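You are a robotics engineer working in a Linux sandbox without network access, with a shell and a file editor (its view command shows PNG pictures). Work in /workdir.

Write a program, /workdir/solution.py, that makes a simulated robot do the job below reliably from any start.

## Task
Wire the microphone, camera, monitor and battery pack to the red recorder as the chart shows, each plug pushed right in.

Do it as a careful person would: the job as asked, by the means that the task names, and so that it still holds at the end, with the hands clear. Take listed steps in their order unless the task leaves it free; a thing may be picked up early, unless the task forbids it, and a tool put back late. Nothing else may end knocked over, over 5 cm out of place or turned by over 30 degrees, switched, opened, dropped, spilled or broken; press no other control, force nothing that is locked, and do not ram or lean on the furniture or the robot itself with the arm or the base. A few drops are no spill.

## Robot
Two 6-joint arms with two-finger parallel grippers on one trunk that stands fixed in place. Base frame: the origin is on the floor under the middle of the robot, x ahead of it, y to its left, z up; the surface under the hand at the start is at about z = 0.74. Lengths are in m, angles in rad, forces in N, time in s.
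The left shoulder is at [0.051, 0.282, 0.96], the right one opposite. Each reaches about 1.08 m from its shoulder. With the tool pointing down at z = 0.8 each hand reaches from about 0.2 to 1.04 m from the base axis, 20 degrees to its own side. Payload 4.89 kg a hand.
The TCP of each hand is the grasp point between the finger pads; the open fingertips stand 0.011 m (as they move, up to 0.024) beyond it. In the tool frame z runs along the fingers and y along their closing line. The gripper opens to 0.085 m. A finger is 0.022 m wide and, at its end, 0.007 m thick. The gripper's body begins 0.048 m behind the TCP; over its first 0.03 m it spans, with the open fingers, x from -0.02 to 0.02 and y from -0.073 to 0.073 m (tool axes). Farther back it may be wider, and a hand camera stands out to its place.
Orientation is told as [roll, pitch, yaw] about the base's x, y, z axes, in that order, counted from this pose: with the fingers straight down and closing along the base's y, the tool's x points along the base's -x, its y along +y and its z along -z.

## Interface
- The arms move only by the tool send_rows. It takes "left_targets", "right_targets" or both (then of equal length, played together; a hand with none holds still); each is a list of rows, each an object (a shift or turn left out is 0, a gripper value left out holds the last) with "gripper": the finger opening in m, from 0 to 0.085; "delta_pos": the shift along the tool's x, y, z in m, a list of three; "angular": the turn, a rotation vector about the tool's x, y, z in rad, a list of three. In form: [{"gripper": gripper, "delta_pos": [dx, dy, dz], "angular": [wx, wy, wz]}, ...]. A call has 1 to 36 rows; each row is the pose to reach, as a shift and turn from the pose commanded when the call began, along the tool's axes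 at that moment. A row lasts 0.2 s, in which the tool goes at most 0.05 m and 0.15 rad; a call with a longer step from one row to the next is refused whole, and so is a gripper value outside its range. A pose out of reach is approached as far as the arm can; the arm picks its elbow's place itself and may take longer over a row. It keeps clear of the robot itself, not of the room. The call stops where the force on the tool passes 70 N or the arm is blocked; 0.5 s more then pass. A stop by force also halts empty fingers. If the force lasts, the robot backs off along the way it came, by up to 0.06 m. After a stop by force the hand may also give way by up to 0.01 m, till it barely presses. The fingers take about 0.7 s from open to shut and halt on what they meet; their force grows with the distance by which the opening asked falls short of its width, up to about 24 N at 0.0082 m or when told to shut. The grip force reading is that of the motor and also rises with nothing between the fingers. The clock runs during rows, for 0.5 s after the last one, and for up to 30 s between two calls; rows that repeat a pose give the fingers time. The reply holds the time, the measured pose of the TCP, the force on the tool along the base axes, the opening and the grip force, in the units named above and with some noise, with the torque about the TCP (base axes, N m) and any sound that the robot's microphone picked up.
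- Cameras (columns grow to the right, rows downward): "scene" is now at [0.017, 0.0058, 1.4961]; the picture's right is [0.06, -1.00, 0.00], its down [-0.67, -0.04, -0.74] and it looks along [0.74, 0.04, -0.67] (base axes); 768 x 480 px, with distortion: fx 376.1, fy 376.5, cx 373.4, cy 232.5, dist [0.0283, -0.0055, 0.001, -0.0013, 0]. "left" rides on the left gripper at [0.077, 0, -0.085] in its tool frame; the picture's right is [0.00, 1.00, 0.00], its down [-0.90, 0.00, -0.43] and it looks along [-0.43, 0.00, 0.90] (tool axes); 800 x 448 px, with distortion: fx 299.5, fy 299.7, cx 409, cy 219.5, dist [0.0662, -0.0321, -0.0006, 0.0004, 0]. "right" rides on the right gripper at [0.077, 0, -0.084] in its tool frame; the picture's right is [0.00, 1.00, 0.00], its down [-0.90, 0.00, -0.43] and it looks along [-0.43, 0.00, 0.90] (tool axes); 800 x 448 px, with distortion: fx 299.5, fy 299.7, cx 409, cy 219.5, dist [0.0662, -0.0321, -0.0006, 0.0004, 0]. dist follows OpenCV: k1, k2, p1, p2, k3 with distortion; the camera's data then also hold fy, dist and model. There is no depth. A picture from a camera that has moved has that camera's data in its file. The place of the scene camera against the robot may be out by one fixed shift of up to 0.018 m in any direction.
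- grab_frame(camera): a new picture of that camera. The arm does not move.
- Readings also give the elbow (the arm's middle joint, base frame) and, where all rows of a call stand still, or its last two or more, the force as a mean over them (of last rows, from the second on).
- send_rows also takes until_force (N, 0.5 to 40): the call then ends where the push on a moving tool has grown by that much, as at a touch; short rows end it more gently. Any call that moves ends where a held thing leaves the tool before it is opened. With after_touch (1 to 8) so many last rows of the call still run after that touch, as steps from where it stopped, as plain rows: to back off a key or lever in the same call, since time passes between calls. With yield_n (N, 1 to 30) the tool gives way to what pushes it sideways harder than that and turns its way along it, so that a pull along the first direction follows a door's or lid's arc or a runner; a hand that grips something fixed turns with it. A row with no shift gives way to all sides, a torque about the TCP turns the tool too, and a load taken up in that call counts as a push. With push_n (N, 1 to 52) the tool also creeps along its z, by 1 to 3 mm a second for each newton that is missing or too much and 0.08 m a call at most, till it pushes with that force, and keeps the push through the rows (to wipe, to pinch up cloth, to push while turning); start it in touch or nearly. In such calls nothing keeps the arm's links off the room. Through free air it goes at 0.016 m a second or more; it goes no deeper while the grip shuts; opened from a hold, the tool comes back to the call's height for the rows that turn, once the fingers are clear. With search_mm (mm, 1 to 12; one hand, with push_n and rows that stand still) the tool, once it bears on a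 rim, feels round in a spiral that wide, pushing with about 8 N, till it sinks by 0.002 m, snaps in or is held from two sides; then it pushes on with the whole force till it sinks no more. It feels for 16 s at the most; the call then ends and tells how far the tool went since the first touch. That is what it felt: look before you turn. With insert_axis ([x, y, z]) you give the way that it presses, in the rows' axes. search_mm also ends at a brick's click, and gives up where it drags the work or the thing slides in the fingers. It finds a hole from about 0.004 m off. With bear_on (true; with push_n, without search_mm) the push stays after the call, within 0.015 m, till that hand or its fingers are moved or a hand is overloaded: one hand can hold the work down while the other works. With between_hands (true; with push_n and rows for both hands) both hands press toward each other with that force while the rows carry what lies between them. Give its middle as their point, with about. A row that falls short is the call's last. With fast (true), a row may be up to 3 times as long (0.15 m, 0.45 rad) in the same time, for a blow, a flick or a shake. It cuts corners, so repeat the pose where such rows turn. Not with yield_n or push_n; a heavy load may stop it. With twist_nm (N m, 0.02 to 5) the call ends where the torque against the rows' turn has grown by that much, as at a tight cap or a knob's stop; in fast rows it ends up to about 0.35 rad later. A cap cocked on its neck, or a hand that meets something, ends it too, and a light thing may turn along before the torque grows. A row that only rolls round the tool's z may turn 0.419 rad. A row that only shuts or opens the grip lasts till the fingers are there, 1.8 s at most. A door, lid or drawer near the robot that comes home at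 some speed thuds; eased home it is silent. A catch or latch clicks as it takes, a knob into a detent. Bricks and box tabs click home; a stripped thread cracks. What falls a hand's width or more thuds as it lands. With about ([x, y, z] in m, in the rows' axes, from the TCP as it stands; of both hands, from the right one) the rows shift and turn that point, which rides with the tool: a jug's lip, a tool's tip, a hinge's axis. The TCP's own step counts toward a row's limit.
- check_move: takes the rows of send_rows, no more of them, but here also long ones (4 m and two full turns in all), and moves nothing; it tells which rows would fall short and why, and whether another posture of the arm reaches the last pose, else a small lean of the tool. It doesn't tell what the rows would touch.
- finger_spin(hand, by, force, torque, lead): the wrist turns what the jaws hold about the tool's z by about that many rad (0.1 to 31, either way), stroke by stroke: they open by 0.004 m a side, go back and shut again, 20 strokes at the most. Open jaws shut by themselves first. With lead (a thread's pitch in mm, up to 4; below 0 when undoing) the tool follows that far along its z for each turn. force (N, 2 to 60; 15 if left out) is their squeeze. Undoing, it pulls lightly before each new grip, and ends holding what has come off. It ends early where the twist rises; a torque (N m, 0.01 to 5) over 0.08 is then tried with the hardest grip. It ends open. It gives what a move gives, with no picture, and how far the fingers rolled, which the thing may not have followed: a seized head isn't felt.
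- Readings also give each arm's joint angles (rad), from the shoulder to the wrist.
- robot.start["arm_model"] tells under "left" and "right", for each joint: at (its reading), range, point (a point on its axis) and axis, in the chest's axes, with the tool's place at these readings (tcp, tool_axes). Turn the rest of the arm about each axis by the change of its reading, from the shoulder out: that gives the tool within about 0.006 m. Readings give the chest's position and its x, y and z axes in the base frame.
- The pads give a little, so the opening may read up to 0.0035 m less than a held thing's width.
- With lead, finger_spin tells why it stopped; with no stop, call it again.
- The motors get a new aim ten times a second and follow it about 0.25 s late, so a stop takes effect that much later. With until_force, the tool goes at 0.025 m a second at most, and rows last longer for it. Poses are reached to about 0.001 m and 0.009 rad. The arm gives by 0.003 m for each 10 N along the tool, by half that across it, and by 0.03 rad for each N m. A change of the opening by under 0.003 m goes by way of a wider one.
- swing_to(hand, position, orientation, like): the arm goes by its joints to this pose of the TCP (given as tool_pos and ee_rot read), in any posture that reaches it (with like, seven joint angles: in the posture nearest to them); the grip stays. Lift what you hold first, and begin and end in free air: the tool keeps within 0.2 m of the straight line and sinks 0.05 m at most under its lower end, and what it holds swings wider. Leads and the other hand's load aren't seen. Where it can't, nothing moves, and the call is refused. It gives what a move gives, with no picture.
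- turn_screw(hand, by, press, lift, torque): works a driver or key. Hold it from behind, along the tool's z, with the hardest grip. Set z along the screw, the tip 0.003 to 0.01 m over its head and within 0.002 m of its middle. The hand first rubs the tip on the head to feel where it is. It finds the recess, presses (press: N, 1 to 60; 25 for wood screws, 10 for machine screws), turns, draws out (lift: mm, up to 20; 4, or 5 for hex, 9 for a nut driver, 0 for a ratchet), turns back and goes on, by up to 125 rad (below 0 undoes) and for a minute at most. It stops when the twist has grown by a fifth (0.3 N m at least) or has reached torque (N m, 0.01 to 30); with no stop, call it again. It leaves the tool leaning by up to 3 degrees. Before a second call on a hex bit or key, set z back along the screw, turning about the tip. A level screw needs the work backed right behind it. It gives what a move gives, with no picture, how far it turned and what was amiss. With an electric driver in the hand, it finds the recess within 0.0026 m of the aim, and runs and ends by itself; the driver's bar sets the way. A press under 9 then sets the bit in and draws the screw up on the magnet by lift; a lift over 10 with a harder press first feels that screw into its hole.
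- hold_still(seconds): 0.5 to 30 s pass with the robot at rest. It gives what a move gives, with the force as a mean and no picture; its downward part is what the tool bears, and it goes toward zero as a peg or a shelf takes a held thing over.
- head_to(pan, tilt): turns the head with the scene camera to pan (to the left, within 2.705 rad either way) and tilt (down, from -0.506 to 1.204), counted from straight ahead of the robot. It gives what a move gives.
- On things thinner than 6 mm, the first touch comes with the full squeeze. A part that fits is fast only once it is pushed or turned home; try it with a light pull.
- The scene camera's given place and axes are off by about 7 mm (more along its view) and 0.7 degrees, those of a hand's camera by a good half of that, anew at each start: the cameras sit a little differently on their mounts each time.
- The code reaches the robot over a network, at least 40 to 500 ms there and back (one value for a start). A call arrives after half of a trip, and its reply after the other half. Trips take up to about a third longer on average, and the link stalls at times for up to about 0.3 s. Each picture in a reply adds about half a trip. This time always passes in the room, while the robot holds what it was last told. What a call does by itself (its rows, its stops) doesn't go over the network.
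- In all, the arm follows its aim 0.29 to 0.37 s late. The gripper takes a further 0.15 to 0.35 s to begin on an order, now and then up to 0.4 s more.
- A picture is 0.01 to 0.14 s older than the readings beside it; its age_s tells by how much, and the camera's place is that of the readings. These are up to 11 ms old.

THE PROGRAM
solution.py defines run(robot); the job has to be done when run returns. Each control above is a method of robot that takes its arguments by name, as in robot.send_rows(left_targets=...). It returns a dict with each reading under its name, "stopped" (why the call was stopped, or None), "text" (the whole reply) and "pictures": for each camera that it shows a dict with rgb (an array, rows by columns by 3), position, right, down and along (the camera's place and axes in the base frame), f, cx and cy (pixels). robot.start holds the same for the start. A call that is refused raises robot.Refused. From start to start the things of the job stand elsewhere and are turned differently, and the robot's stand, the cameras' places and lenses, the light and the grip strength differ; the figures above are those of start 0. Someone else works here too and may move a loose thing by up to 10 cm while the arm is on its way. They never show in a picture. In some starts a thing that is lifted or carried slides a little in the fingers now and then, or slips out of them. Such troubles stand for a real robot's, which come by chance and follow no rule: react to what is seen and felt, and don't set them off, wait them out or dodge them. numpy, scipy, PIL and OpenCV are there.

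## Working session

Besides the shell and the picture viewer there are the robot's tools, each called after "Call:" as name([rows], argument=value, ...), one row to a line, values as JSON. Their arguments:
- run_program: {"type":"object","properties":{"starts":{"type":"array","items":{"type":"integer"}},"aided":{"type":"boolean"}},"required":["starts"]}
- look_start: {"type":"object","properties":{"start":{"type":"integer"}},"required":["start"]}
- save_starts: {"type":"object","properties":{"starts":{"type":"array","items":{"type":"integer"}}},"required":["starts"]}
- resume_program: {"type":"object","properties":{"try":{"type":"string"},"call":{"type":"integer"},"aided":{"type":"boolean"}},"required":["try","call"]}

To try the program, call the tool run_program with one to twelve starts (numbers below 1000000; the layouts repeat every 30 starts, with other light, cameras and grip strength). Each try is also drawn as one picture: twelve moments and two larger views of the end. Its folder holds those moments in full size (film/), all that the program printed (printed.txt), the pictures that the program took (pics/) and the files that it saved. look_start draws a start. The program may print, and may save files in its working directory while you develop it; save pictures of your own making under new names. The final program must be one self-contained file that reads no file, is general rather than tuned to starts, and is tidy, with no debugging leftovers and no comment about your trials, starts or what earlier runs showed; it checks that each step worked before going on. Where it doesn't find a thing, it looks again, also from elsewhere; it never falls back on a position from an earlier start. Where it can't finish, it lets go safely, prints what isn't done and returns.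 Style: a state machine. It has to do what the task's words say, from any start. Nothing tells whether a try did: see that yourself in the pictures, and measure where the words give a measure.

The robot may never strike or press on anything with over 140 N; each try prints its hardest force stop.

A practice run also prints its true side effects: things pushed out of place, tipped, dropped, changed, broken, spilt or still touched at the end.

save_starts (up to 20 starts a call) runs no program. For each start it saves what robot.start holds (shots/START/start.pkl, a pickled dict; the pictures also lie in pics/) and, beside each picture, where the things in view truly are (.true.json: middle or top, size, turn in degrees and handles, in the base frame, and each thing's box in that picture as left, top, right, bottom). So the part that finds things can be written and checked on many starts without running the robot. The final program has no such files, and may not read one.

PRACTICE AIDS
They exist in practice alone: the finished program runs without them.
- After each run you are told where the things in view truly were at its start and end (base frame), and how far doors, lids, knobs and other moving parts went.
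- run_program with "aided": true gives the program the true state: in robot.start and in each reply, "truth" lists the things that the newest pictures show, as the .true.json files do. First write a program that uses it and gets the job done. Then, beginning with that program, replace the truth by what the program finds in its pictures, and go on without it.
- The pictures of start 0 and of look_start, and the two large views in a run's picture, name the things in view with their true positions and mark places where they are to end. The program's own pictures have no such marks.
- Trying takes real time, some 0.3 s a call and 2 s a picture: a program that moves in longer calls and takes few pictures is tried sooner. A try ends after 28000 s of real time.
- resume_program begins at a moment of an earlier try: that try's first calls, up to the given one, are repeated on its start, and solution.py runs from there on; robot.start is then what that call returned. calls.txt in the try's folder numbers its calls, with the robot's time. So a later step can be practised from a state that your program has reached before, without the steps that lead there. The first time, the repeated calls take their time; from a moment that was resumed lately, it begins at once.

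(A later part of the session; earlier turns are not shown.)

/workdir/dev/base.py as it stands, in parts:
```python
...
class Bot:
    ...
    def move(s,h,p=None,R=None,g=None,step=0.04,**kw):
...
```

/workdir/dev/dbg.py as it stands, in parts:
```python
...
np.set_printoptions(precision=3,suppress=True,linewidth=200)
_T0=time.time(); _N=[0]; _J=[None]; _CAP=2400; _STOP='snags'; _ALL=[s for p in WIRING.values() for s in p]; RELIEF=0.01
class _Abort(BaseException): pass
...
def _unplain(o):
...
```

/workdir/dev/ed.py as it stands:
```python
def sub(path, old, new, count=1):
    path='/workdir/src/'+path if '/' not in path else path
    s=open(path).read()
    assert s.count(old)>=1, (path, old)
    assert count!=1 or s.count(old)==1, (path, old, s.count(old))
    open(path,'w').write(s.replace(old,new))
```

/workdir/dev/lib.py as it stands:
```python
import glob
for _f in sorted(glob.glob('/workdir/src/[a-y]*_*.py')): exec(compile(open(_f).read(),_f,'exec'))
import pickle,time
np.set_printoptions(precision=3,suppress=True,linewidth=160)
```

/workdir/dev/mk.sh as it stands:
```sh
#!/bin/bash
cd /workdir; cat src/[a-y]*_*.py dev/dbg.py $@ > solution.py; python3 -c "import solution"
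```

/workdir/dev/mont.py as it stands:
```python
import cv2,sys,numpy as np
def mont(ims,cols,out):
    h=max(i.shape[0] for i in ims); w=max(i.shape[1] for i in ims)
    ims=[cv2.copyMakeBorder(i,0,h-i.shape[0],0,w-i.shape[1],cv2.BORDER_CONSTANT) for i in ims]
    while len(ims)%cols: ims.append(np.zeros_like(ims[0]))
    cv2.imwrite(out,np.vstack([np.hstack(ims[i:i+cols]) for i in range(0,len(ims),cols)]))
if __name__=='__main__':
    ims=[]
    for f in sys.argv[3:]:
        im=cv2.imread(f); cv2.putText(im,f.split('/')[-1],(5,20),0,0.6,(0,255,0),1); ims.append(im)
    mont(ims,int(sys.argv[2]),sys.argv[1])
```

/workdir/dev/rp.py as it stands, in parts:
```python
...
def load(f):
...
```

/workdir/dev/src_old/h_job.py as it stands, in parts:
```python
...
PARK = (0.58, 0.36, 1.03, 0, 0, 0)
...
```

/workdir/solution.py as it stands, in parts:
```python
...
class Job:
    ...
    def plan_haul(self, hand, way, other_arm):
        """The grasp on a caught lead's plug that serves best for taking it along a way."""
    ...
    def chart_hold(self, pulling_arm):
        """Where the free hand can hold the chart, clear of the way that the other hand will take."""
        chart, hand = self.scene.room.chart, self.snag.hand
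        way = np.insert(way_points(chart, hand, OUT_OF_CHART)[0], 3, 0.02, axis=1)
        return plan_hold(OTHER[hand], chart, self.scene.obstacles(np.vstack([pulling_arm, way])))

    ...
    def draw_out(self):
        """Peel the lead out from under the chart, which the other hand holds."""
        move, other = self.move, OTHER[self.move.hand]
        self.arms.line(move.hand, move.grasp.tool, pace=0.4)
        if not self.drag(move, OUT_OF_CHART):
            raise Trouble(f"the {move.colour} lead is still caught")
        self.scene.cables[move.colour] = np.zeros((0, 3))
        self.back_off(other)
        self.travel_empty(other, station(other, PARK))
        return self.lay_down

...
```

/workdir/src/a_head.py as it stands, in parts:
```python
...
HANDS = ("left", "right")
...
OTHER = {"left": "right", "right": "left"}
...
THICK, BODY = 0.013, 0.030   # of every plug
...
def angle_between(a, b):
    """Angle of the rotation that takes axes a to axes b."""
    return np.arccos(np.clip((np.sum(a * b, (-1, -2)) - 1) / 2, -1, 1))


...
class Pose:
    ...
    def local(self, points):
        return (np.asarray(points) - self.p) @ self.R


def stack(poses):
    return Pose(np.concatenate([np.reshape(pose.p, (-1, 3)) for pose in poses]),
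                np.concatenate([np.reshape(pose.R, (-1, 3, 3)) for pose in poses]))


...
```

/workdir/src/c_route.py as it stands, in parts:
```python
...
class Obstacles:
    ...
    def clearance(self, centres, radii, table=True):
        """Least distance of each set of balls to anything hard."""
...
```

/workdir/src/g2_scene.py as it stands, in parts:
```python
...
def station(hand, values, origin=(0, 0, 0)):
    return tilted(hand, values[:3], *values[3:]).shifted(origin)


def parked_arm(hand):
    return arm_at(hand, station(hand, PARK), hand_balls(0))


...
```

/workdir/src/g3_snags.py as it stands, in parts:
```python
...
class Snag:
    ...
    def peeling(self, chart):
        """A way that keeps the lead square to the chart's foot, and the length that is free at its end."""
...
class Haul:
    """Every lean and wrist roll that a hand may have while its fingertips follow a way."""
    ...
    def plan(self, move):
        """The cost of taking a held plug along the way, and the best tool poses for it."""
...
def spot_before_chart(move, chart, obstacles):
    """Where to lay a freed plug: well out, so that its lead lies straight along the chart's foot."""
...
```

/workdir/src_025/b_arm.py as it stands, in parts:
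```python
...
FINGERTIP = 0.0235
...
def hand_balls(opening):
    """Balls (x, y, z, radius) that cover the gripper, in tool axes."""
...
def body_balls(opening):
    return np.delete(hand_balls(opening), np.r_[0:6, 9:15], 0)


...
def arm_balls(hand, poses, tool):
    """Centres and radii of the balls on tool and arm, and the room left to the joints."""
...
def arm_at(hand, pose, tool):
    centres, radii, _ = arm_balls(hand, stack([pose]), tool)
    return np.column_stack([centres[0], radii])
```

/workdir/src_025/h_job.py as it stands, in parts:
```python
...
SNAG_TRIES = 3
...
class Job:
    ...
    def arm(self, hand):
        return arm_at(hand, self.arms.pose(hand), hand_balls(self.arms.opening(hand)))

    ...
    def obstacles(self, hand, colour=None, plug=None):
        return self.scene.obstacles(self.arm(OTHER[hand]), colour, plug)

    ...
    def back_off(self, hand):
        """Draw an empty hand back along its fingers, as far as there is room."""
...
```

View /workdir/view/a.png

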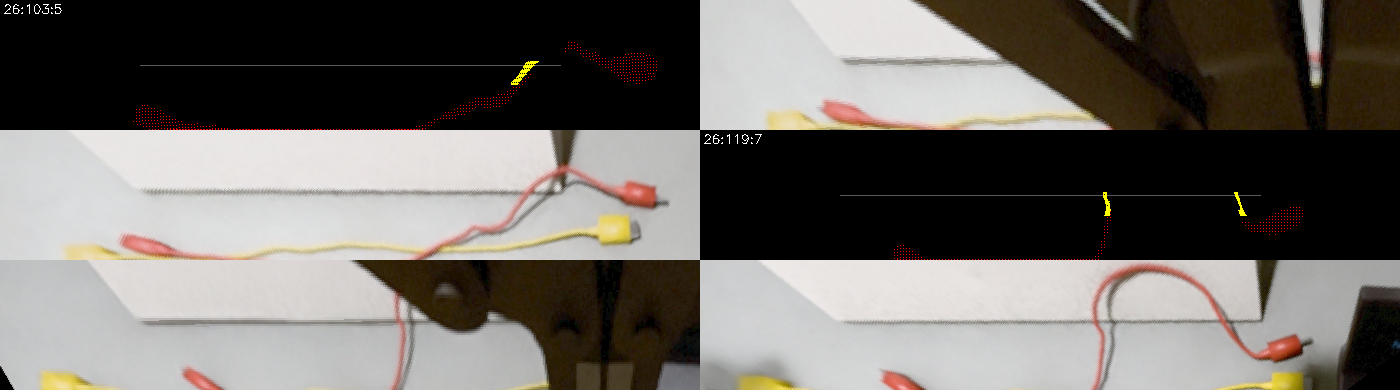

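```bash
cd /workdir; python3 - <<'E'
exec(open('/workdir/dev/ed.py').read())
sub('h_job.py','''        self.scene.cables[move.colour] = np.zeros((0, 3))
        self.back_off(other)
''','''        self.snag_tries[move.colour, "chart"] = SNAG_TRIES
        self.scene.cables[move.colour] = np.zeros((0, 3))
        self.back_off(other)
''')
E
cat > dev/hl.py <<'E'
exec(open('dev/lib.py').read()); exec(open('dev/rp.py').read())
import sys
class A:
    def __init__(s): s.p={h:station(h,PARK) for h in HANDS}
    def pose(s,h): return s.p[h]
    def opening(s,h): return 0.013
def show(J,move,way,arm,caught=9):
    ch=J.scene.room.chart
    ob=J.scene.obstacles(arm,move.colour); H=Haul(move.hand,ch,way,ob); c,P=H.plan(move); P=stack(P)
    n=np.sum(np.hypot(*ch.local(H.places)[:,1:].T)<=caught+0.05)+1; P=P[:n]
    ce,r,room=arm_balls(move.hand,P,body_balls(THICK)); gap=ob.clearance(ce,r); ax=(P.R@move.grasp.held.R)[...,2]
    dev=np.degrees(np.arccos(np.clip(np.sum(ax*np.array([s[2] for s in H.stages])[:n],1),-1,1)))
    Q=stack([move.grasp.tool,P]); st=np.degrees(angle_between(Q.R[1:],Q.R[:-1]))
    print(f'   {move.hand} grasp {move.grasp.cost:.0f} pitch {np.degrees(np.arccos(move.grasp.held.R[2,2])):.0f} roll {np.degrees(move.grasp.roll):.0f} haul {c:.0f} gap {gap.min()*1000:.0f}@{gap.argmin()} room {room.min()*1000:.0f}@{room.argmin()} dev {dev.round()[:8]} {dev.max():.0f}@{dev.argmax()} step {st.max():.0f}@{st.argmax()} n {len(st)}')
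for s in map(int,sys.argv[1:]):
    sc,sns=_unplain(pickle.load(open(f'data/snag{s}.pkl','rb')))
    for sn in sns:
        if sn.thing!='chart': continue
        t=time.process_time()
        J=object.__new__(Job); J.arms=A(); J.scene=sc; J.snag=sn; J.history=[]; h=sn.hand; o=OTHER[h]
        way,caught=sn.peeling(sc.room.chart)
        try:
            hold=J.chart_hold(parked_arm(h)); arm=arm_at(o,hold,hand_balls(0))
            m=J.plan_haul(h,way,arm); sp=spot_before_chart(m,sc.room.chart,J.obstacles(h,'red'))
            print(s,h,f'caught {caught:.2f} hold',sc.room.chart.local(hold.p+FINGERTIP*hold.R[:,2]).round(3),hold.R[:,2].round(2),'plug',sc.room.chart.local(m.plug.p)[:2].round(3),'spot',sc.room.chart.local(sp.p)[:2].round(3),f'{time.process_time()-t:.0f}s')
            J.arms.p[h]=m.grasp.tool
            hold=J.chart_hold(J.arm(h)); show(J,m,way,arm_at(o,hold,hand_balls(0)),caught)
            if sn.both_ends:
                f=J.plan_haul(o,ALONG_FOOT,J.arm(h)); show(J,f,ALONG_FOOT,J.arm(h))
        except Trouble as e: print(s,'TROUBLE',e)
E
(python3 dev/hl.py 2 6 9 11 12 13 14 16 17 > /tmp/a.txt 2>&1 &) ; python3 dev/hl.py 19 21 23 24 25 26 27 29; sleep 10; cat /tmp/a.txt
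```

```text
19 left caught 0.39 hold [0.056 0.022 0.039] [ 0.44  0.37 -0.82] plug [-0.257  0.017] spot [-0.24  -0.012] 10s
   left grasp 2 pitch 90 roll -6 haul 4 gap 27@14 room 21@3 dev [ 6.  3.  2. 10.  2.  1.  1.  1.] 10@3 step 34@1 n 23
   right grasp 0 pitch 90 roll 0 haul 7 gap 13@0 room 15@10 dev [5. 4. 4. 1. 2. 2. 6. 1.] 12@14 step 36@0 n 15
21 left caught 0.39 hold [0.056 0.022 0.039] [ 0.44  0.37 -0.82] plug [-0.255  0.009] spot [-0.28  -0.018] 13s
   left grasp 1 pitch 90 roll -6 haul 4 gap 18@0 room 28@0 dev [7. 6. 5. 7. 5. 4. 4. 4.] 7@3 step 29@1 n 23
   right grasp 3 pitch 90 roll 6 haul 7 gap 23@0 room 14@10 dev [12.  5.  2.  2.  5.  1.  3.  4.] 13@10 step 31@1 n 15
23 left caught 0.39 hold [0.056 0.023 0.039] [ 0.44  0.37 -0.82] plug [-0.255  0.019] spot [-0.28  -0.012] 10s
   left grasp 4 pitch 100 roll -12 haul 4 gap 21@0 room 26@0 dev [ 8.  4.  2. 10.  2.  1.  1.  1.] 10@3 step 29@1 n 23
   right grasp 2 pitch 90 roll 6 haul 7 gap 25@0 room 12@4 dev [6. 4. 5. 1. 2. 7. 8. 2.] 12@12 step 34@2 n 15
24 left caught 0.40 hold [0.056 0.022 0.039] [ 0.44  0.37 -0.82] plug [-0.255  0.024] spot [-0.26  -0.018] 12s
   left grasp 10 pitch 80 roll -18 haul 10 gap 17@0 room 10@4 dev [ 8. 18. 22. 17.  6.  9.  7.  7.] 22@2 step 37@0 n 24
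25 right caught 0.16 hold [-0.098  0.023  0.039] [ 0.56 -0.32 -0.77] plug [0.311 0.02 ] spot [ 0.29  -0.018] 11s
   right grasp 5 pitch 80 roll 12 haul 4 gap 24@0 room 13@2 dev [ 8. 11. 10. 12.  9.  9.  2.  2.] 12@3 step 34@2 n 12
26 left caught 0.40 hold [0.07  0.022 0.039] [ 0.61  0.35 -0.71] plug [-0.262  0.004] spot [-0.24  -0.012] 11s
   left grasp 10 pitch 110 roll -18 haul 5 gap 10@0 room 23@0 dev [6. 8. 9. 7. 5. 4. 4. 4.] 9@22 step 29@2 n 23
   right grasp 15 pitch 80 roll 24 haul 23 gap 19@6 room 8@4 dev [16. 13. 25. 30. 14.  9. 11.  6.] 30@3 step 40@3 n 15
27 right caught 0.24 hold [-0.056  0.023  0.039] [ 0.32 -0.38 -0.87] plug [0.252 0.018] spot [ 0.23  -0.012] 11s
   right grasp 1 pitch 90 roll 6 haul 5 gap 15@0 room 26@0 dev [11.  7.  3.  5.  6.  6.  5.  5.] 11@0 step 32@0 n 16
29 right caught 0.24 hold [-0.056  0.022  0.039] [ 0.44 -0.37 -0.82] plug [0.3   0.046] spot [ 0.25  -0.012] 13s
   right grasp 9 pitch 60 roll 12 haul 8 gap 20@0 room 11@9 dev [ 6. 12. 27. 30. 21. 18.  8.  9.] 30@3 step 34@2 n 15
```

```bash
cd /workdir; sleep 5; cat /tmp/a.txt
```

```text
2 right caught 0.41 hold [-0.056  0.022  0.039] [ 0.44 -0.37 -0.82] plug [0.255 0.044] spot [ 0.27  -0.024] 10s
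   right grasp 3 pitch 110 roll 6 haul 5 gap 30@0 room 95@0 dev [ 8.  5.  1. 13.  3. 11. 11. 11.] 15@23 step 29@2 n 24
6 left caught 0.40 hold [0.056 0.023 0.039] [ 0.44  0.37 -0.82] plug [-0.26   0.005] spot [-0.28  -0.012] 10s
   left grasp 1 pitch 90 roll -6 haul 5 gap 13@0 room 20@2 dev [13.  4.  3. 11.  3.  3.  3.  2.] 13@0 step 34@2 n 23
   right grasp 0 pitch 90 roll 0 haul 6 gap 16@0 room 32@10 dev [ 9.  2.  6.  6. 10.  7.  5.  3.] 14@14 step 34@1 n 15
9 left caught 0.39 hold [0.056 0.022 0.039] [ 0.44  0.37 -0.82] plug [-0.256  0.007] spot [-0.25  -0.012] 11s
   left grasp 5 pitch 80 roll 0 haul 5 gap 23@0 room 15@3 dev [ 5.  4. 14. 16.  6.  6.  6.  6.] 16@3 step 33@1 n 23
   right grasp 1 pitch 90 roll 6 haul 7 gap 21@2 room 21@10 dev [5. 5. 1. 2. 6. 2. 2. 4.] 13@10 step 34@0 n 15
11 left caught 0.39 hold [0.056 0.022 0.039] [ 0.61  0.35 -0.71] plug [-0.258  0.006] spot [-0.28  -0.012] 12s
   left grasp 13 pitch 100 roll -24 haul 6 gap 13@0 room 8@1 dev [ 5.  6. 10. 14.  6.  6.  7.  3.] 14@3 step 30@1 n 23
   right grasp 18 pitch 80 roll 30 haul 23 gap 10@0 room 4@4 dev [ 9. 11. 20. 30. 17. 13. 10.  9.] 31@12 step 48@4 n 15
12 left caught 0.21 hold [0.056 0.022 0.039] [ 0.44  0.37 -0.82] plug [-0.359  0.046] spot [-0.33  -0.012] 13s
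   left grasp 4 pitch 80 roll -12 haul 5 gap 24@0 room 25@4 dev [12. 14. 14. 16.  2.  5.  4.  4.] 16@3 step 34@1 n 13
13 right caught 0.19 hold [-0.098  0.022  0.039] [ 0.7  -0.12 -0.71] plug [0.255 0.011] spot [ 0.28  -0.018] 11s
   right grasp 10 pitch 110 roll 18 haul 5 gap 20@0 room 28@0 dev [ 5.  5.  7. 19.  9.  9.  9.  9.] 19@3 step 29@1 n 14
14 right caught 0.16 hold [-0.056  0.023  0.039] [ 0.44 -0.37 -0.82] plug [0.258 0.008] spot [ 0.28  -0.018] 11s
   right grasp 2 pitch 80 roll 0 haul 3 gap 23@0 room 16@2 dev [3. 6. 2. 9. 2. 2. 2. 2.] 9@3 step 34@2 n 13
16 right caught 0.26 hold [-0.056  0.023  0.039] [ 0.32 -0.27 -0.91] plug [0.261 0.033] spot [ 0.27 -0.03] 10s
   right grasp 1 pitch 90 roll 6 haul 5 gap 24@0 room 37@2 dev [8. 5. 3. 5. 7. 6. 6. 6.] 8@0 step 34@0 n 17
17 left caught 0.40 hold [0.056 0.023 0.039] [ 0.44  0.37 -0.82] plug [-0.266  0.018] spot [-0.27  -0.012] 15s
   left grasp 10 pitch 80 roll -12 haul 9 gap 19@0 room 10@3 dev [15. 21. 25. 15.  8.  9.  9.  9.] 25@2 step 34@1 n 23
   right grasp 3 pitch 90 roll 12 haul 8 gap 16@0 room 26@10 dev [ 6.  3.  7.  9. 10.  6.  7.  2.] 12@12 step 35@0 n 15
```

```bash
cd /workdir; sed -i "s/_CAP=2400; _STOP='snags'/_CAP=4200; _STOP=None/" dev/dbg.py; dev/mk.sh; (timeout 200 python3 dev/fake.py 19 > /tmp/a.txt 2>&1 &) ; timeout 200 python3 dev/fake.py 29; cat /tmp/a.txt; grep -E '^==|TROUBLE' /tmp/f19/log.txt | head -20 | tr '\n' ' '
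```

```text
--- 29
All four leads are wired.
plugged 8 setbacks 1 calls 217 [] real 87s cpu 83s
sim 652 cpu 82
--- 19
== survey (call 0) == choose (call 8) == take_caught (call 8) == lead_round (call 14) == hold_chart (call 37) == draw_out (call 40) == lay_down (call 67) == let_go (call 69) == survey (call 73) == choose (call 80) == take (call 80) == aim (call 86) == insert (call 87) == let_go (call 89) == look (call 93) == choose (call 97) == take (call 97) == aim (call 103) == insert (call 104) == let_go (call 106) 
```

Call:
run_program(starts=[120,121,123,124,125,127,122,131,137,139,134,144], aided=true)

```text
start 120: the program ran to its end; ended at 998 s after 362 calls; force stops 0; side effects: none; picture: runs/027_start120/film.png
truly, at the start (base frame, m): red lead middle [0.925, -0.005, 0.743]; red plug middle [0.925, 0.255, 0.746], turned 0.0 degrees; red plug middle [0.925, -0.265, 0.746], turned 0.0 degrees; blue lead middle [0.804, 0.003, 0.743]; blue plug middle [0.789, 0.225, 0.746], turned 4.0 degrees; blue plug middle [0.82, -0.219, 0.746], turned 4.0 degrees; white lead middle [0.855, -0.005, 0.743]; white plug middle [0.855, 0.223, 0.746], turned 0.0 degrees; white plug middle [0.855, -0.233, 0.746], turned 0.0 degrees; yellow lead middle [0.891, -0.006, 0.743]; yellow plug middle [0.893, 0.252, 0.746], turned 0.0 degrees; yellow plug middle [0.89, -0.263, 0.746], turned 0.0 degrees; camera middle [0.676, 0.225, 0.781], turned -109.0 degrees; battery pack middle [0.721, -0.269, 0.771], turned -97.0 degrees
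truly, at the end (base frame, m): red lead middle [0.741, 0.2, 0.82]; red plug middle [0.928, 0.26, 0.748], turned 0.0 degrees; red plug middle [0.714, 0.044, 0.799], turned -95.0 degrees; blue lead middle [0.755, 0.114, 0.849]; blue plug middle [0.681, 0.209, 0.836], turned -19.0 degrees; blue plug middle [0.709, -0.002, 0.802], turned -8.0 degrees; white lead middle [0.743, -0.154, 0.904]; white plug middle [0.702, -0.047, 0.802], turned 84.0 degrees; white plug middle [0.695, -0.266, 0.817], turned -65.0 degrees; yellow lead middle [0.757, -0.252, 0.876]; yellow plug middle [0.695, -0.092, 0.802], turned -9.0 degrees; yellow plug middle [0.843, -0.392, 0.784], turned 176.0 degrees; camera middle [0.676, 0.225, 0.781], turned -109.0 degrees; battery pack middle [0.721, -0.269, 0.771], turned -97.0 degrees; recorder middle [0.733, -0.028, 0.767], turned -98.0 degrees; microphone middle [0.829, 0.37, 0.82], turned -93.0 degrees
[28] take: the fingers met something on their way to the plug
[43] aim: the microphone has moved
[46] choose: no loose plug is seen within reach
[49] choose: no loose plug is seen within reach
[52] choose: no loose plug is seen within reach
[55] choose: no loose plug is seen within reach
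[58] choose: no loose plug is seen within reach
[61] choose: no loose plug is seen within reach
[64] choose: no loose plug is seen within reach
[67] choose: no loose plug is seen within reach
[70] choose: no loose plug is seen within reach
[73] choose: no loose plug is seen within reach
[76] choose: no loose plug is seen within reach
Not done: red plug in microphone OUT
plugged 7 setbacks 13 calls 362 [] real 2301s cpu 327s

start 121: the program ran to its end; ended at 1614 s after 737 calls; force stops 0; side effects: none; picture: runs/027_start121/film.png
truly, at the start (base frame, m): red lead middle [0.925, -0.005, 0.743]; red plug middle [0.925, 0.255, 0.746], turned 0.0 degrees; red plug middle [0.925, -0.265, 0.746], turned 0.0 degrees; blue lead middle [0.811, -0.057, 0.743]; blue plug middle [0.819, 0.165, 0.746], turned -2.0 degrees; blue plug middle [0.804, -0.28, 0.746], turned -2.0 degrees; white lead middle [0.853, -0.046, 0.743]; white plug middle [0.856, 0.181, 0.746], turned -1.0 degrees; white plug middle [0.849, -0.274, 0.746], turned -1.0 degrees; yellow lead middle [0.89, -0.015, 0.743]; yellow plug middle [0.89, 0.242, 0.746], turned 0.0 degrees; yellow plug middle [0.89, -0.272, 0.746], turned 0.0 degrees; camera middle [0.709, 0.207, 0.781], turned -81.0 degrees; microphone middle [0.79, 0.361, 0.82], turned -85.0 degrees; thumb nut middle [0.715, 0.48, 0.753], turned -90.0 degrees; white spacer middle [0.78, 0.48, 0.757], turned -90.0 degrees
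truly, at the end (base frame, m): red lead middle [0.754, 0.174, 0.875]; red plug middle [0.754, 0.358, 0.782], turned 8.0 degrees; red plug middle [0.678, 0.027, 0.799], turned -132.0 degrees; blue lead middle [0.593, 0.015, 0.692]; blue plug middle [0.57, 0.022, 0.481], turned 81.0 degrees; blue plug middle [0.666, -0.017, 0.802], turned -13.0 degrees; white lead middle [0.704, -0.195, 0.901]; white plug middle [0.655, -0.062, 0.802], turned 76.0 degrees; white plug middle [0.692, -0.328, 0.817], turned -81.0 degrees; yellow lead middle [0.753, -0.247, 0.896]; yellow plug middle [0.645, -0.106, 0.802], turned -15.0 degrees; yellow plug middle [0.862, -0.38, 0.784], turned -3.0 degrees; camera middle [0.71, 0.206, 0.781], turned -82.0 degrees; battery pack middle [0.717, -0.323, 0.771], turned -77.0 degrees; recorder middle [0.688, -0.046, 0.767], turned -104.0 degrees; microphone middle [0.791, 0.361, 0.82], turned -85.0 degrees
[19] aim: a move was stopped: stopped in row 8 (left hand): the held thing left the tool; the commanded pose is now the measured one
[50] choose: no loose plug is seen within reach
[53] choose: no loose plug is seen within reach
[56] choose: no loose plug is seen within reach
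[61] aim: the monitor has moved
[93] choose: no loose plug is seen within reach
[96] choose: no loose plug is seen within reach
TIME CAP
plugged 7 setbacks 8 calls 737 ['pop', 'thud', 'pop'] real 4217s cpu 569s

start 123: the program ran to its end; ended at 860 s after 367 calls; force stops 0; side effects: none; picture: runs/027_start123/film.png
truly, at the start (base frame, m): red lead middle [0.933, -0.024, 0.743]; red plug middle [0.961, 0.234, 0.746], turned -6.0 degrees; red plug middle [0.904, -0.282, 0.746], turned -6.0 degrees; blue lead middle [0.82, -0.125, 0.743]; blue plug middle [0.82, 0.097, 0.746], turned 0.0 degrees; blue plug middle [0.82, -0.347, 0.746], turned 0.0 degrees; white lead middle [0.855, -0.105, 0.743]; white plug middle [0.855, 0.123, 0.746], turned 0.0 degrees; white plug middle [0.855, -0.333, 0.746], turned 0.0 degrees; yellow lead middle [0.89, -0.115, 0.743]; yellow plug middle [0.89, 0.142, 0.746], turned 0.0 degrees; yellow plug middle [0.89, -0.372, 0.746], turned 0.0 degrees; camera middle [0.721, 0.158, 0.781], turned -103.0 degrees; thumb nut middle [0.715, 0.38, 0.753], turned -90.0 degrees; microphone middle [0.873, 0.267, 0.82], turned -96.0 degrees; battery pack middle [0.72, -0.383, 0.771], turned -55.0 degrees
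truly, at the end (base frame, m): red lead middle [0.784, 0.106, 0.892]; red plug middle [0.837, 0.27, 0.781], turned 113.0 degrees; red plug middle [0.683, -0.04, 0.799], turned -100.0 degrees; blue lead middle [0.749, 0.021, 0.9]; blue plug middle [0.728, 0.142, 0.836], turned -12.0 degrees; blue plug middle [0.687, -0.086, 0.802], turned 4.0 degrees; white lead middle [0.674, -0.308, 0.828]; white plug middle [0.691, -0.132, 0.802], turned 95.0 degrees; white plug middle [0.697, -0.399, 0.818], turned 109.0 degrees; yellow lead middle [0.75, -0.336, 0.829]; yellow plug middle [0.694, -0.178, 0.802], turned -174.0 degrees; yellow plug middle [0.833, -0.504, 0.784], turned -8.0 degrees; battery pack middle [0.72, -0.383, 0.771], turned -55.0 degrees; thumb nut middle [0.715, 0.38, 0.753], turned -90.0 degrees; thumb nut middle [0.715, 0.44, 0.753], turned -90.0 degrees; white spacer middle [0.78, 0.38, 0.757], turned -90.0 degrees
[29] aim: the monitor has moved
[38] take: the fingers met something on their way to the plug
[56] aim: the microphone has moved
All four leads are wired.
plugged 8 setbacks 5 calls 367 [] real 2055s cpu 239s

start 124: the program ran to its end; ended at 1493 s after 658 calls; force stops 0; side effects: none; picture: runs/027_start124/film.png
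truly, at the start (base frame, m): red lead middle [0.989, -0.014, 0.743]; red plug middle [1.007, 0.245, 0.747], turned -10.0 degrees; red plug middle [0.974, -0.274, 0.746], turned -3.0 degrees; blue lead middle [0.858, 0.009, 0.744]; blue plug middle [0.862, 0.231, 0.746], turned 1.0 degrees; blue plug middle [0.87, -0.212, 0.746], turned 5.0 degrees; white lead middle [0.849, -0.069, 0.743]; white plug middle [0.896, 0.15, 0.746], turned -27.0 degrees; white plug middle [0.837, -0.295, 0.746], turned -2.0 degrees; yellow lead middle [0.94, -0.015, 0.743]; yellow plug middle [0.94, 0.242, 0.746], turned 0.0 degrees; yellow plug middle [0.94, -0.272, 0.746], turned 0.0 degrees; battery pack middle [0.734, -0.329, 0.771], turned -96.0 degrees; camera middle [0.754, 0.277, 0.781], turned -72.0 degrees; recorder middle [0.783, -0.012, 0.767], turned -92.0 degrees; monitor middle [0.927, -0.388, 0.795], turned -93.0 degrees
truly, at the end (base frame, m): red lead middle [0.903, 0.071, 0.793]; red plug middle [1.005, 0.247, 0.746], turned -17.0 degrees; red plug middle [0.773, 0.08, 0.799], turned -130.0 degrees; blue lead middle [0.749, 0.125, 0.82]; blue plug middle [0.764, 0.035, 0.802], turned 169.0 degrees; blue plug middle [0.767, 0.264, 0.837], turned 17.0 degrees; white lead middle [0.768, -0.173, 0.869]; white plug middle [0.755, -0.011, 0.801], turned 79.0 degrees; white plug middle [0.708, -0.326, 0.817], turned -80.0 degrees; yellow lead middle [0.863, -0.206, 0.858]; yellow plug middle [0.746, -0.056, 0.802], turned -11.0 degrees; yellow plug middle [0.891, -0.386, 0.785], turned -3.0 degrees; camera middle [0.754, 0.277, 0.781], turned -72.0 degrees; battery pack middle [0.734, -0.329, 0.771], turned -96.0 degrees; recorder middle [0.787, 0.007, 0.767],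 turned -101.0 degrees; microphone middle [0.914, 0.364, 0.82], turned -102.0 degrees
[39] look: the left hand is not empty
[40] look: the left hand is not empty
[48] take: the fingers met something on their way to the plug
[67] aim: the recorder has moved
[77] aim: the microphone has moved
[89] choose: no loose plug is seen within reach
[92] choose: no loose plug is seen within reach
[95] choose: no loose plug is seen within reach
[98] choose: no loose plug is seen within reach
[101] choose: no loose plug is seen within reach
[104] choose: no loose plug is seen within reach
[107] choose: no loose plug is seen within reach
[110] choose: no loose plug is seen within reach
[113] choose: no loose plug is seen within reach
[116] choose: no loose plug is seen within reach
[119] choose: no loose plug is seen within reach
[122] choose: no loose plug is seen within reach
Not done: red plug in microphone OUT
plugged 7 setbacks 21 calls 658 ['pop', 'pop, pop', 'pop', 'thud'] real 3741s cpu 514s

start 125: the program ran to its end; ended at 1961 s after 744 calls; force stops 0; side effects: none; picture: runs/027_start125/film.png
truly, at the start (base frame, m): red lead middle [0.925, -0.005, 0.743]; red plug middle [0.925, 0.255, 0.746], turned 0.0 degrees; red plug middle [0.925, -0.265, 0.746], turned 0.0 degrees; blue lead middle [0.82, -0.025, 0.743]; blue plug middle [0.82, 0.197, 0.746], turned 0.0 degrees; blue plug middle [0.82, -0.247, 0.746], turned 0.0 degrees; white lead middle [0.855, -0.005, 0.743]; white plug middle [0.855, 0.223, 0.746], turned 0.0 degrees; white plug middle [0.855, -0.233, 0.746], turned 0.0 degrees; yellow lead middle [0.89, -0.015, 0.743]; yellow plug middle [0.89, 0.242, 0.746], turned 0.0 degrees; yellow plug middle [0.89, -0.272,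 0.746], turned 0.0 degrees; camera middle [0.721, 0.22, 0.781], turned -83.0 degrees; battery pack middle [0.692, -0.273, 0.771], turned -100.0 degrees; recorder middle [0.699, -0.048, 0.767], turned -99.0 degrees; microphone middle [0.778, 0.369, 0.82], turned -73.0 degrees
truly, at the end (base frame, m): red lead middle [0.722, 0.155, 0.85]; red plug middle [0.746, 0.37, 0.781], turned 41.0 degrees; red plug middle [0.671, -0.056, 0.799], turned -108.0 degrees; blue lead middle [0.706, 0.064, 0.878]; blue plug middle [0.733, 0.209, 0.836], turned 6.0 degrees; blue plug middle [0.679, -0.101, 0.802], turned 10.0 degrees; white lead middle [0.649, -0.262, 0.812]; white plug middle [0.686, -0.148, 0.802], turned 177.0 degrees; white plug middle [0.632, -0.231, 0.818], turned -141.0 degrees; yellow lead middle [0.648, -0.27, 0.784]; yellow plug middle [0.695, -0.192, 0.802], turned 9.0 degrees; yellow plug middle [0.782, -0.234, 0.746], turned 155.0 degrees; battery pack middle [0.644, -0.253, 0.771], turned -153.0 degrees; camera middle [0.721, 0.221, 0.781], turned -83.0 degrees; recorder middle [0.71, -0.119, 0.767], turned -80.0 degrees; microphone middle [0.782, 0.376, 0.82], turned -80.0 degrees
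[10] insert: the blue plug in camera OUT did not go in
[37] take: the yellow plug is not where it was seen
[42] aim: a move was stopped: stopped in row 2 (right hand): the force on the tool changed by as much as was asked; the commanded pose now lies on the row's line, as far along as the tool got
[46] aim: the monitor has moved
[56] aim: the monitor has moved
[65] take: the white plug is not in the fingers
[70] aim: the microphone has moved
[75] aim: the microphone has moved
[79] take: the white plug is not in the fingers
[88] take: the white plug is not where it was seen
[92] take: the white plug is not where it was seen
[96] take: the white plug is not in the fingers
[101] aim: the monitor has moved
[105] take: the fingers hold more than the white plug
[109] take: the white plug is not in the fingers
[113] take: the fingers met something on their way to the plug
[117] take: the fingers hold more than the white plug
TIME CAP
plugged 6 setbacks 18 calls 744 ['thud', 'pop', 'thud'] real 4217s cpu 609s

start 127: the program ran to its end; ended at 1388 s after 572 calls; force stops 0; side effects: none; picture: runs/027_start127/film.png
truly, at the start (base frame, m): red lead middle [0.992, -0.026, 0.744]; red plug middle [0.983, 0.233, 0.746], turned 2.0 degrees; red plug middle [1.002, -0.284, 0.746], turned 1.0 degrees; blue lead middle [0.92, -0.125, 0.743]; blue plug middle [0.92, -0.347, 0.746], turned 0.0 degrees; white lead middle [0.955, -0.105, 0.743]; white plug middle [0.955, 0.123, 0.746], turned 0.0 degrees; white plug middle [0.955, -0.333, 0.746], turned 0.0 degrees; yellow lead middle [0.992, -0.114, 0.743]; yellow plug middle [1.002, 0.144, 0.746], turned -3.0 degrees; yellow plug middle [0.99, -0.372, 0.746], turned -1.0 degrees; camera middle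 [0.828, 0.085, 0.781], turned -79.0 degrees; recorder middle [0.799, -0.153, 0.767], turned -73.0 degrees; battery pack middle [0.834, -0.425, 0.771], turned -76.0 degrees
truly, at the end (base frame, m): red lead middle [0.813, 0.013, 0.818]; red plug middle [0.797, 0.217, 0.781], turned 81.0 degrees; red plug middle [0.872, -0.224, 0.75], turned -67.0 degrees; blue lead middle [0.749, 0.016, 0.845]; blue plug middle [0.839, 0.074, 0.837], turned 11.0 degrees; blue plug middle [0.757, -0.133, 0.803], turned 12.0 degrees; white lead middle [0.821, -0.216, 0.835]; white plug middle [0.768, -0.178, 0.803], turned 86.0 degrees; white plug middle [0.794, -0.35, 0.819], turned -136.0 degrees; yellow lead middle [0.898, -0.346, 0.8]; yellow plug middle [0.778, -0.223, 0.802], turned 12.0 degrees; yellow plug middle [0.941, -0.5, 0.784], turned 171.0 degrees; camera middle [0.828, 0.085, 0.781], turned -79.0 degrees; battery pack middle [0.812, -0.367, 0.771], turned -135.0 degrees; recorder middle [0.791, -0.15, 0.767], turned -78.0 degrees; microphone middle [0.83, 0.231, 0.82], turned -68.0 degrees
[21] take: the fingers met something on their way to the plug
[32] insert: the yellow plug in recorder SCREEN did not go in
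[55] take: the red plug is not in the fingers
[60] aim: the recorder has moved
[65] aim: a move was stopped: stopped in row 5 (right hand): the held thing left the tool; the commanded pose is now the measured one
[67] choose: no loose plug is seen within reach
[70] choose: no loose plug is seen within reach
[73] choose: no loose plug is seen within reach
[78] lay_down: no clear way for the right hand
[80] choose: no loose plug is seen within reach
[85] lay_down: no clear way for the right hand
[87] choose: no loose plug is seen within reach
[90] choose: no loose plug is seen within reach
[93] choose: no loose plug is seen within reach
Not done: red plug in recorder MIC
plugged 7 setbacks 16 calls 572 ['thud, thud'] real 3592s cpu 475s

start 122: the program ran to its end; ended at 1377 s after 505 calls; force stops 0; side effects: none; picture: runs/027_start122/film.png
truly, at the start (base frame, m): red lead middle [0.969, -0.114, 0.745]; red plug middle [0.942, 0.143, 0.746], turned -1.0 degrees; red plug middle [0.993, -0.373, 0.746], turned 5.0 degrees; blue lead middle [0.814, -0.131, 0.743]; blue plug middle [0.817, 0.092, 0.746], turned -1.0 degrees; blue plug middle [0.81, -0.353, 0.746], turned -1.0 degrees; white lead middle [0.855, -0.105, 0.743]; white plug middle [0.855, 0.123, 0.746], turned 0.0 degrees; white plug middle [0.855, -0.333, 0.746], turned 0.0 degrees; yellow lead middle [0.887, -0.13, 0.743]; yellow plug middle [0.889, 0.128, 0.746], turned 0.0 degrees; yellow plug middle [0.887, -0.387, 0.746], turned 0.0 degrees; camera middle [0.706, 0.127, 0.781], turned -115.0 degrees; battery pack middle [0.727, -0.373, 0.771], turned -85.0 degrees; microphone middle [0.86, 0.257, 0.82], turned -98.0 degrees; thumb nut middle [0.715, 0.38, 0.753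], turned -90.0 degrees
truly, at the end (base frame, m): red lead middle [0.8, -0.01, 0.794]; red plug middle [0.871, -0.002, 0.749], turned 2.0 degrees; red plug middle [0.703, -0.058, 0.799], turned -11.0 degrees; blue lead middle [0.766, 0.024, 0.863]; blue plug middle [0.712, 0.121, 0.836], turned -22.0 degrees; blue plug middle [0.707, -0.104, 0.802], turned 4.0 degrees; white lead middle [0.773, -0.266, 0.843]; white plug middle [0.709, -0.15, 0.801], turned 79.0 degrees; white plug middle [0.701, -0.376, 0.817], turned -52.0 degrees; yellow lead middle [0.745, -0.359, 0.868]; yellow plug middle [0.712, -0.196, 0.802], turned -175.0 degrees; yellow plug middle [0.864, -0.496, 0.785], turned 153.0 degrees; camera middle [0.708, 0.137, 0.781], turned -112.0 degrees; battery pack middle [0.727, -0.373, 0.771], turned -85.0 degrees; recorder middle [0.736, -0.125, 0.767], turned -87.0 degrees; microphone middle [0.86, 0.258, 0.82], turned -99.0 degrees
[33] aim: no clear way for the right hand
[48] insert: the red plug in microphone OUT did not go in
[52] aim: the microphone has moved
[57] aim: the microphone has moved
[60] choose: no loose plug is seen within reach
[63] choose: no loose plug is seen within reach
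[66] choose: no loose plug is seen within reach
[69] choose: no loose plug is seen within reach
[72] choose: no loose plug is seen within reach
[75] choose: no loose plug is seen within reach
[78] choose: no loose plug is seen within reach
[81] choose: no loose plug is seen within reach
[84] choose: no loose plug is seen within reach
Not done: red plug in microphone OUT
plugged 7 setbacks 14 calls 505 ['thud'] real 3230s cpu 441s

start 131: the program ran to its end; ended at 475 s after 160 calls; force stops 0; side effects: none; picture: runs/027_start131/film.png
truly, at the start (base frame, m): red lead middle [1.068, -0.08, 0.745]; red plug middle [1.052, 0.18, 0.746], turned 5.0 degrees; red plug middle [1.085, -0.339, 0.746], turned 4.0 degrees; blue lead middle [0.906, -0.026, 0.743]; blue plug middle [0.918, 0.196, 0.746], turned -3.0 degrees; blue plug middle [0.894, -0.248, 0.746], turned -3.0 degrees; white lead middle [0.949, -0.028, 0.743]; white plug middle [0.952, 0.2, 0.746], turned -1.0 degrees; white plug middle [0.945, -0.255, 0.746], turned -1.0 degrees; yellow lead middle [0.99, -0.067, 0.743]; yellow plug middle [0.992, 0.191, 0.746], turned 0.0 degrees; yellow plug middle [0.989, -0.324, 0.746], turned 0.0 degrees; battery pack middle [0.794, -0.275, 0.771], turned -117.0 degrees; monitor middle [0.942, -0.432, 0.795], turned -90.0 degrees; camera middle [0.785, 0.139, 0.781], turned -72.0 degrees; recorder middle [0.831, -0.089, 0.767], turned -98.0 degrees
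truly, at the end (base frame, m): red lead middle [1.065, -0.071, 0.748]; red plug middle [1.092, 0.155, 0.749], turned 22.0 degrees; red plug middle [1.03, -0.248, 0.751], turned -48.0 degrees; blue lead middle [0.906, -0.026, 0.743]; blue plug middle [0.918, 0.196, 0.746], turned -3.0 degrees; blue plug middle [0.894, -0.248, 0.746], turned -3.0 degrees; white lead middle [0.949, -0.028, 0.743]; white plug middle [0.952, 0.2, 0.746], turned -1.0 degrees; white plug middle [0.945, -0.255, 0.746], turned -1.0 degrees; yellow lead middle [0.988, -0.067, 0.743]; yellow plug middle [0.982, 0.191, 0.746], turned 1.0 degrees; yellow plug middle [0.982, -0.324, 0.746], turned -2.0 degrees; camera middle [0.785, 0.139, 0.781], turned -72.0 degrees; battery pack middle [0.794, -0.275, 0.771], turned -117.0 degrees; monitor middle [0.942, -0.431, 0.795], turned -89.0 degrees; microphone middle [0.91, 0.3, 0.82], turned -92.0 degrees
[4] lead_round: the red plug is not in the fingers
[10] draw_out: a move was stopped: stopped in row 1 (left hand): the held thing left the tool; the commanded pose is now the measured one
[11] survey: the left hand is not empty
[12] survey: the left hand is not empty
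[13] survey: the left hand is not empty
[14] survey: the left hand is not empty
[15] survey: the left hand is not empty
[16] survey: the left hand is not empty
[17] survey: the left hand is not empty
[18] survey: the left hand is not empty
[19] survey: the left hand is not empty
[20] survey: the left hand is not empty
Not done: blue plug in recorder CAMERA, blue plug in camera OUT, yellow plug in recorder SCREEN, white plug in recorder POWER, white plug in battery OUT, yellow plug in monitor IN, red plug in recorder MIC, red plug in microphone OUT
plugged None setbacks 12 calls 160 ['thud'] real 1039s cpu 145s

start 137: the program ran to its end; ended at 1724 s after 659 calls; force stops 0; side effects: none; picture: runs/027_start137/film.png
truly, at the start (base frame, m): red lead middle [1.017, -0.058, 0.746]; red plug middle [1.012, 0.203, 0.746], turned 1.0 degrees; red plug middle [1.02, -0.319, 0.746], turned 1.0 degrees; blue lead middle [0.87, -0.075, 0.743]; blue plug middle [0.87, 0.147, 0.746], turned 0.0 degrees; blue plug middle [0.87, -0.297, 0.746], turned 0.0 degrees; white lead middle [0.905, -0.055, 0.743]; white plug middle [0.905, 0.173, 0.746], turned 0.0 degrees; white plug middle [0.905, -0.283, 0.746], turned 0.0 degrees; yellow lead middle [0.94, -0.065, 0.743]; yellow plug middle [0.94, 0.192, 0.746], turned 0.0 degrees; yellow plug middle [0.94, -0.322, 0.746], turned 0.0 degrees; battery pack middle [0.727, -0.31, 0.771], turned -114.0 degrees; monitor middle [0.912, -0.438, 0.795], turned -75.0 degrees; camera middle [0.768, 0.24, 0.781], turned -100.0 degrees; recorder middle [0.772, -0.056, 0.767], turned -85.0 degrees
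truly, at the end (base frame, m): red lead middle [0.881, -0.088, 0.805]; red plug middle [0.89, 0.099, 0.746], turned -169.0 degrees; red plug middle [0.861, -0.087, 0.799], turned -80.0 degrees; blue lead middle [0.843, -0.009, 0.78]; blue plug middle [0.758, 0.146, 0.752], turned -39.0 degrees; blue plug middle [0.847, -0.112, 0.806], turned -63.0 degrees; white lead middle [0.844, -0.209, 0.831]; white plug middle [0.935, -0.17, 0.747], turned -107.0 degrees; white plug middle [0.703, -0.3, 0.817], turned -54.0 degrees; yellow lead middle [0.835, -0.294, 0.831]; yellow plug middle [0.765, -0.152, 0.803], turned -61.0 degrees; yellow plug middle [0.876, -0.446, 0.784], turned -163.0 degrees; battery pack middle [0.727, -0.31, 0.771], turned -114.0 degrees; camera middle [0.767, 0.239, 0.781], turned -99.0 degrees; recorder middle [0.841, -0.147, 0.772], turned -152.0 degrees; microphone middle [0.935, 0.316, 0.82], turned -72.0 degrees
[22] take: the fingers hold more than the yellow plug
[26] take: the fingers met something on their way to the plug
[30] take: the fingers met something on their way to the plug
[34] take: the fingers met something on their way to the plug
[38] take: the fingers hold more than the yellow plug
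[42] take: the fingers met something on their way to the plug
[46] take: the fingers hold more than the yellow plug
[67] insert: the red plug in recorder MIC did not go in
[68] look: the recorder was not found
[70] look: the recorder was not found
[72] look: the recorder was not found
[74] look: the recorder was not found
[76] look: the recorder was not found
[78] look: the recorder was not found
[80] look: the recorder was not found
[82] look: the recorder was not found
[84] look: the recorder was not found
[86] look: the recorder was not found
[88] look: the recorder was not found
Not done: white plug in recorder POWER, red plug in recorder MIC, red plug in microphone OUT
plugged 5 setbacks 21 calls 659 ['pop'] real 3983s cpu 558s

start 139: the program ran to its end; ended at 1030 s after 376 calls; force stops 0; side effects: none; picture: runs/027_start139/film.png
truly, at the start (base frame, m): red lead middle [0.958, -0.067, 0.745]; red plug middle [0.966, 0.193, 0.746], turned -1.0 degrees; red plug middle [0.951, -0.326, 0.748], turned -4.0 degrees; blue lead middle [0.812, -0.066, 0.743]; blue plug middle [0.809, 0.157, 0.746], turned 1.0 degrees; blue plug middle [0.815, -0.288, 0.746], turned 1.0 degrees; white lead middle [0.857, -0.074, 0.743]; white plug middle [0.857, 0.154, 0.746], turned 0.0 degrees; white plug middle [0.856, -0.302, 0.746], turned 0.0 degrees; yellow lead middle [0.89, -0.065, 0.743]; yellow plug middle [0.89, 0.192, 0.746], turned 0.0 degrees; yellow plug middle [0.89, -0.322, 0.746], turned 0.0 degrees; camera middle [0.713, 0.182, 0.781], turned -77.0 degrees; battery pack middle [0.677, -0.272, 0.771], turned -63.0 degrees; thumb nut middle [0.715, 0.43, 0.753], turned -90.0 degrees; white spacer middle [0.78, 0.43, 0.757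], turned -90.0 degrees
truly, at the end (base frame, m): red lead middle [0.77, 0.13, 0.834]; red plug middle [0.848, 0.313, 0.781], turned 168.0 degrees; red plug middle [0.706, -0.004, 0.799], turned -119.0 degrees; blue lead middle [0.761, 0.068, 0.827]; blue plug middle [0.726, 0.171, 0.836], turned 14.0 degrees; blue plug middle [0.696, -0.05, 0.803], turned -14.0 degrees; white lead middle [0.649, -0.235, 0.837]; white plug middle [0.685, -0.095, 0.802], turned 59.0 degrees; white plug middle [0.652, -0.285, 0.818], turned -166.0 degrees; yellow lead middle [0.772, -0.247, 0.819]; yellow plug middle [0.674, -0.139, 0.802], turned 165.0 degrees; yellow plug middle [0.805, -0.427, 0.784], turned 0.0 degrees; battery pack middle [0.677, -0.272, 0.771], turned -63.0 degrees; thumb nut middle [0.715, 0.43, 0.753], turned -90.0 degrees; thumb nut middle [0.715, 0.49, 0.753], turned -90.0 degrees; camera middle [0.713, 0.182, 0.781], turned -77.0 degrees
[15] insert: the blue plug in camera OUT did not go in
All four leads are wired.
plugged 8 setbacks 2 calls 376 [] real 2488s cpu 232s

start 134: the program ran to its end; ended at 1292 s after 555 calls; force stops 0; side effects: none; picture: runs/027_start134/film.png
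truly, at the start (base frame, m): red lead middle [0.943, -0.115, 0.744]; red plug middle [0.934, 0.144, 0.746], turned 2.0 degrees; red plug middle [0.954, -0.374, 0.749], turned 0.0 degrees; blue lead middle [0.82, -0.125, 0.743]; blue plug middle [0.82, 0.097, 0.746], turned 0.0 degrees; blue plug middle [0.82, -0.347, 0.746], turned 0.0 degrees; white lead middle [0.855, -0.105, 0.743]; white plug middle [0.855, 0.123, 0.746], turned 0.0 degrees; white plug middle [0.855, -0.333, 0.746], turned 0.0 degrees; yellow lead middle [0.89, -0.098, 0.743]; yellow plug middle [0.891, 0.16, 0.746], turned 0.0 degrees; yellow plug middle [0.889, -0.355, 0.746], turned 0.0 degrees; battery pack middle [0.692, -0.329, 0.771], turned -88.0 degrees; recorder middle [0.73, -0.114, 0.767], turned -90.0 degrees
truly, at the end (base frame, m): red lead middle [0.787, 0.08, 0.858]; red plug middle [0.857, 0.264, 0.781], turned 170.0 degrees; red plug middle [0.701, -0.045, 0.799], turned -106.0 degrees; blue lead middle [0.753, 0.034, 0.816]; blue plug middle [0.715, 0.137, 0.836], turned 144.0 degrees; blue plug middle [0.702, -0.091, 0.802], turned 0.0 degrees; white lead middle [0.738, -0.265, 0.837]; white plug middle [0.702, -0.137, 0.801], turned 90.0 degrees; white plug middle [0.663, -0.334, 0.817], turned -130.0 degrees; yellow lead middle [0.791, -0.345, 0.813]; yellow plug middle [0.7, -0.184, 0.802], turned -180.0 degrees; yellow plug middle [0.847, -0.502, 0.784], turned 172.0 degrees; battery pack middle [0.686, -0.345, 0.771], turned -115.0 degrees; thumb nut middle [0.715, 0.38, 0.753], turned -90.0 degrees; thumb nut middle [0.715, 0.44, 0.753], turned -90.0 degrees; white spacer middle [0.78, 0.38, 0.757], turned -90.0 degrees
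[29] insert: the white plug in battery OUT did not go in
[32] take: the white plug is not in the fingers
[36] take: the fingers met something on their way to the plug
[41] aim: the white plug is not in the fingers
[59] aim: the microphone has moved
[64] aim: the microphone has moved
[74] aim: a move was stopped: stopped in row 8 (left hand): the held thing left the tool; the commanded pose is now the measured one
All four leads are wired.
plugged 8 setbacks 9 calls 555 ['thud', 'thud'] real 3192s cpu 389s

start 144: the program ran to its end; ended at 1902 s after 745 calls; force stops 0; side effects: none; picture: runs/027_start144/film.png
truly, at the start (base frame, m): red lead middle [1.003, -0.102, 0.745]; red plug middle [1.02, 0.158, 0.746], turned -7.0 degrees; red plug middle [0.989, -0.36, 0.746], turned 4.0 degrees; blue lead middle [0.856, -0.076, 0.743]; blue plug middle [0.863, 0.146, 0.746], turned -2.0 degrees; blue plug middle [0.849, -0.298, 0.746], turned -2.0 degrees; white lead middle [0.905, -0.105, 0.743]; white plug middle [0.905, 0.123, 0.746], turned 0.0 degrees; white plug middle [0.905, -0.333, 0.746], turned 0.0 degrees; yellow lead middle [0.94, -0.115, 0.743]; yellow plug middle [0.94, 0.142, 0.746], turned 0.0 degrees; yellow plug middle [0.94, -0.372, 0.746], turned 0.0 degrees; battery pack middle [0.776, -0.427, 0.771], turned -98.0 degrees; recorder middle [0.775, -0.115, 0.767], turned -90.0 degrees; camera middle [0.75, 0.182, 0.781], turned -65.0 degrees; monitor middle [0.917, -0.514, 0.795], turned -105.0 degrees
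truly, at the end (base frame, m): red lead middle [0.85, 0.098, 0.821]; red plug middle [0.899, 0.269, 0.781], turned -159.0 degrees; red plug middle [0.745, -0.046, 0.8], turned -1.0 degrees; blue lead middle [0.81, 0.043, 0.851]; blue plug middle [0.768, 0.174, 0.839], turned 27.0 degrees; blue plug middle [0.745, -0.092, 0.802], turned 1.0 degrees; white lead middle [0.796, -0.279, 0.871]; white plug middle [0.747, -0.138, 0.801], turned 90.0 degrees; white plug middle [0.75, -0.424, 0.817], turned -68.0 degrees; yellow lead middle [0.869, -0.334, 0.848]; yellow plug middle [0.747, -0.184, 0.802], turned 179.0 degrees; yellow plug middle [0.883, -0.504, 0.784], turned 165.0 degrees; recorder middle [0.774, -0.114, 0.767], turned -90.0 degrees; camera middle [0.749, 0.181, 0.781], turned -63.0 degrees; microphone middle [0.935, 0.272, 0.82], turned -84.0 degrees; battery pack middle [0.776, -0.427, 0.771], turned -98.0 degrees
[46] take: the red plug is not where it was seen
[54] take: the fingers met something on their way to the plug
[59] aim: a move was stopped: stopped in row 2 (left hand): the force on the tool changed by as much as was asked; the commanded pose now lies on the row's line, as far along as the tool got
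[63] aim: a move was stopped: stopped in row 2 (left hand): the force on the tool changed by as much as was asked; the commanded pose now lies on the row's line, as far along as the tool got
[66] take: the fingers hold more than the red plug
[71] aim: the microphone has moved
[75] take: the fingers met something on their way to the plug
[80] aim: the microphone has moved
[93] take: the blue plug is not in the fingers
[97] take: the fingers met something on their way to the plug
[101] take: the fingers met something on their way to the plug
[105] take: the blue plug is not in the fingers
[111] let_go: a move was stopped: stopped in row 3 (right hand): the force on the tool changed by as much as was asked; the commanded pose now lies on the row's line, as far along as the tool got
[112] recover: a move was stopped: stopped in row 2 (right hand): the force on the tool changed by as much as was asked; the commanded pose now lies on the row's line, as far along as the tool got
TIME CAP
plugged 7 setbacks 18 calls 745 ['pop'] real 4210s cpu 594s
```

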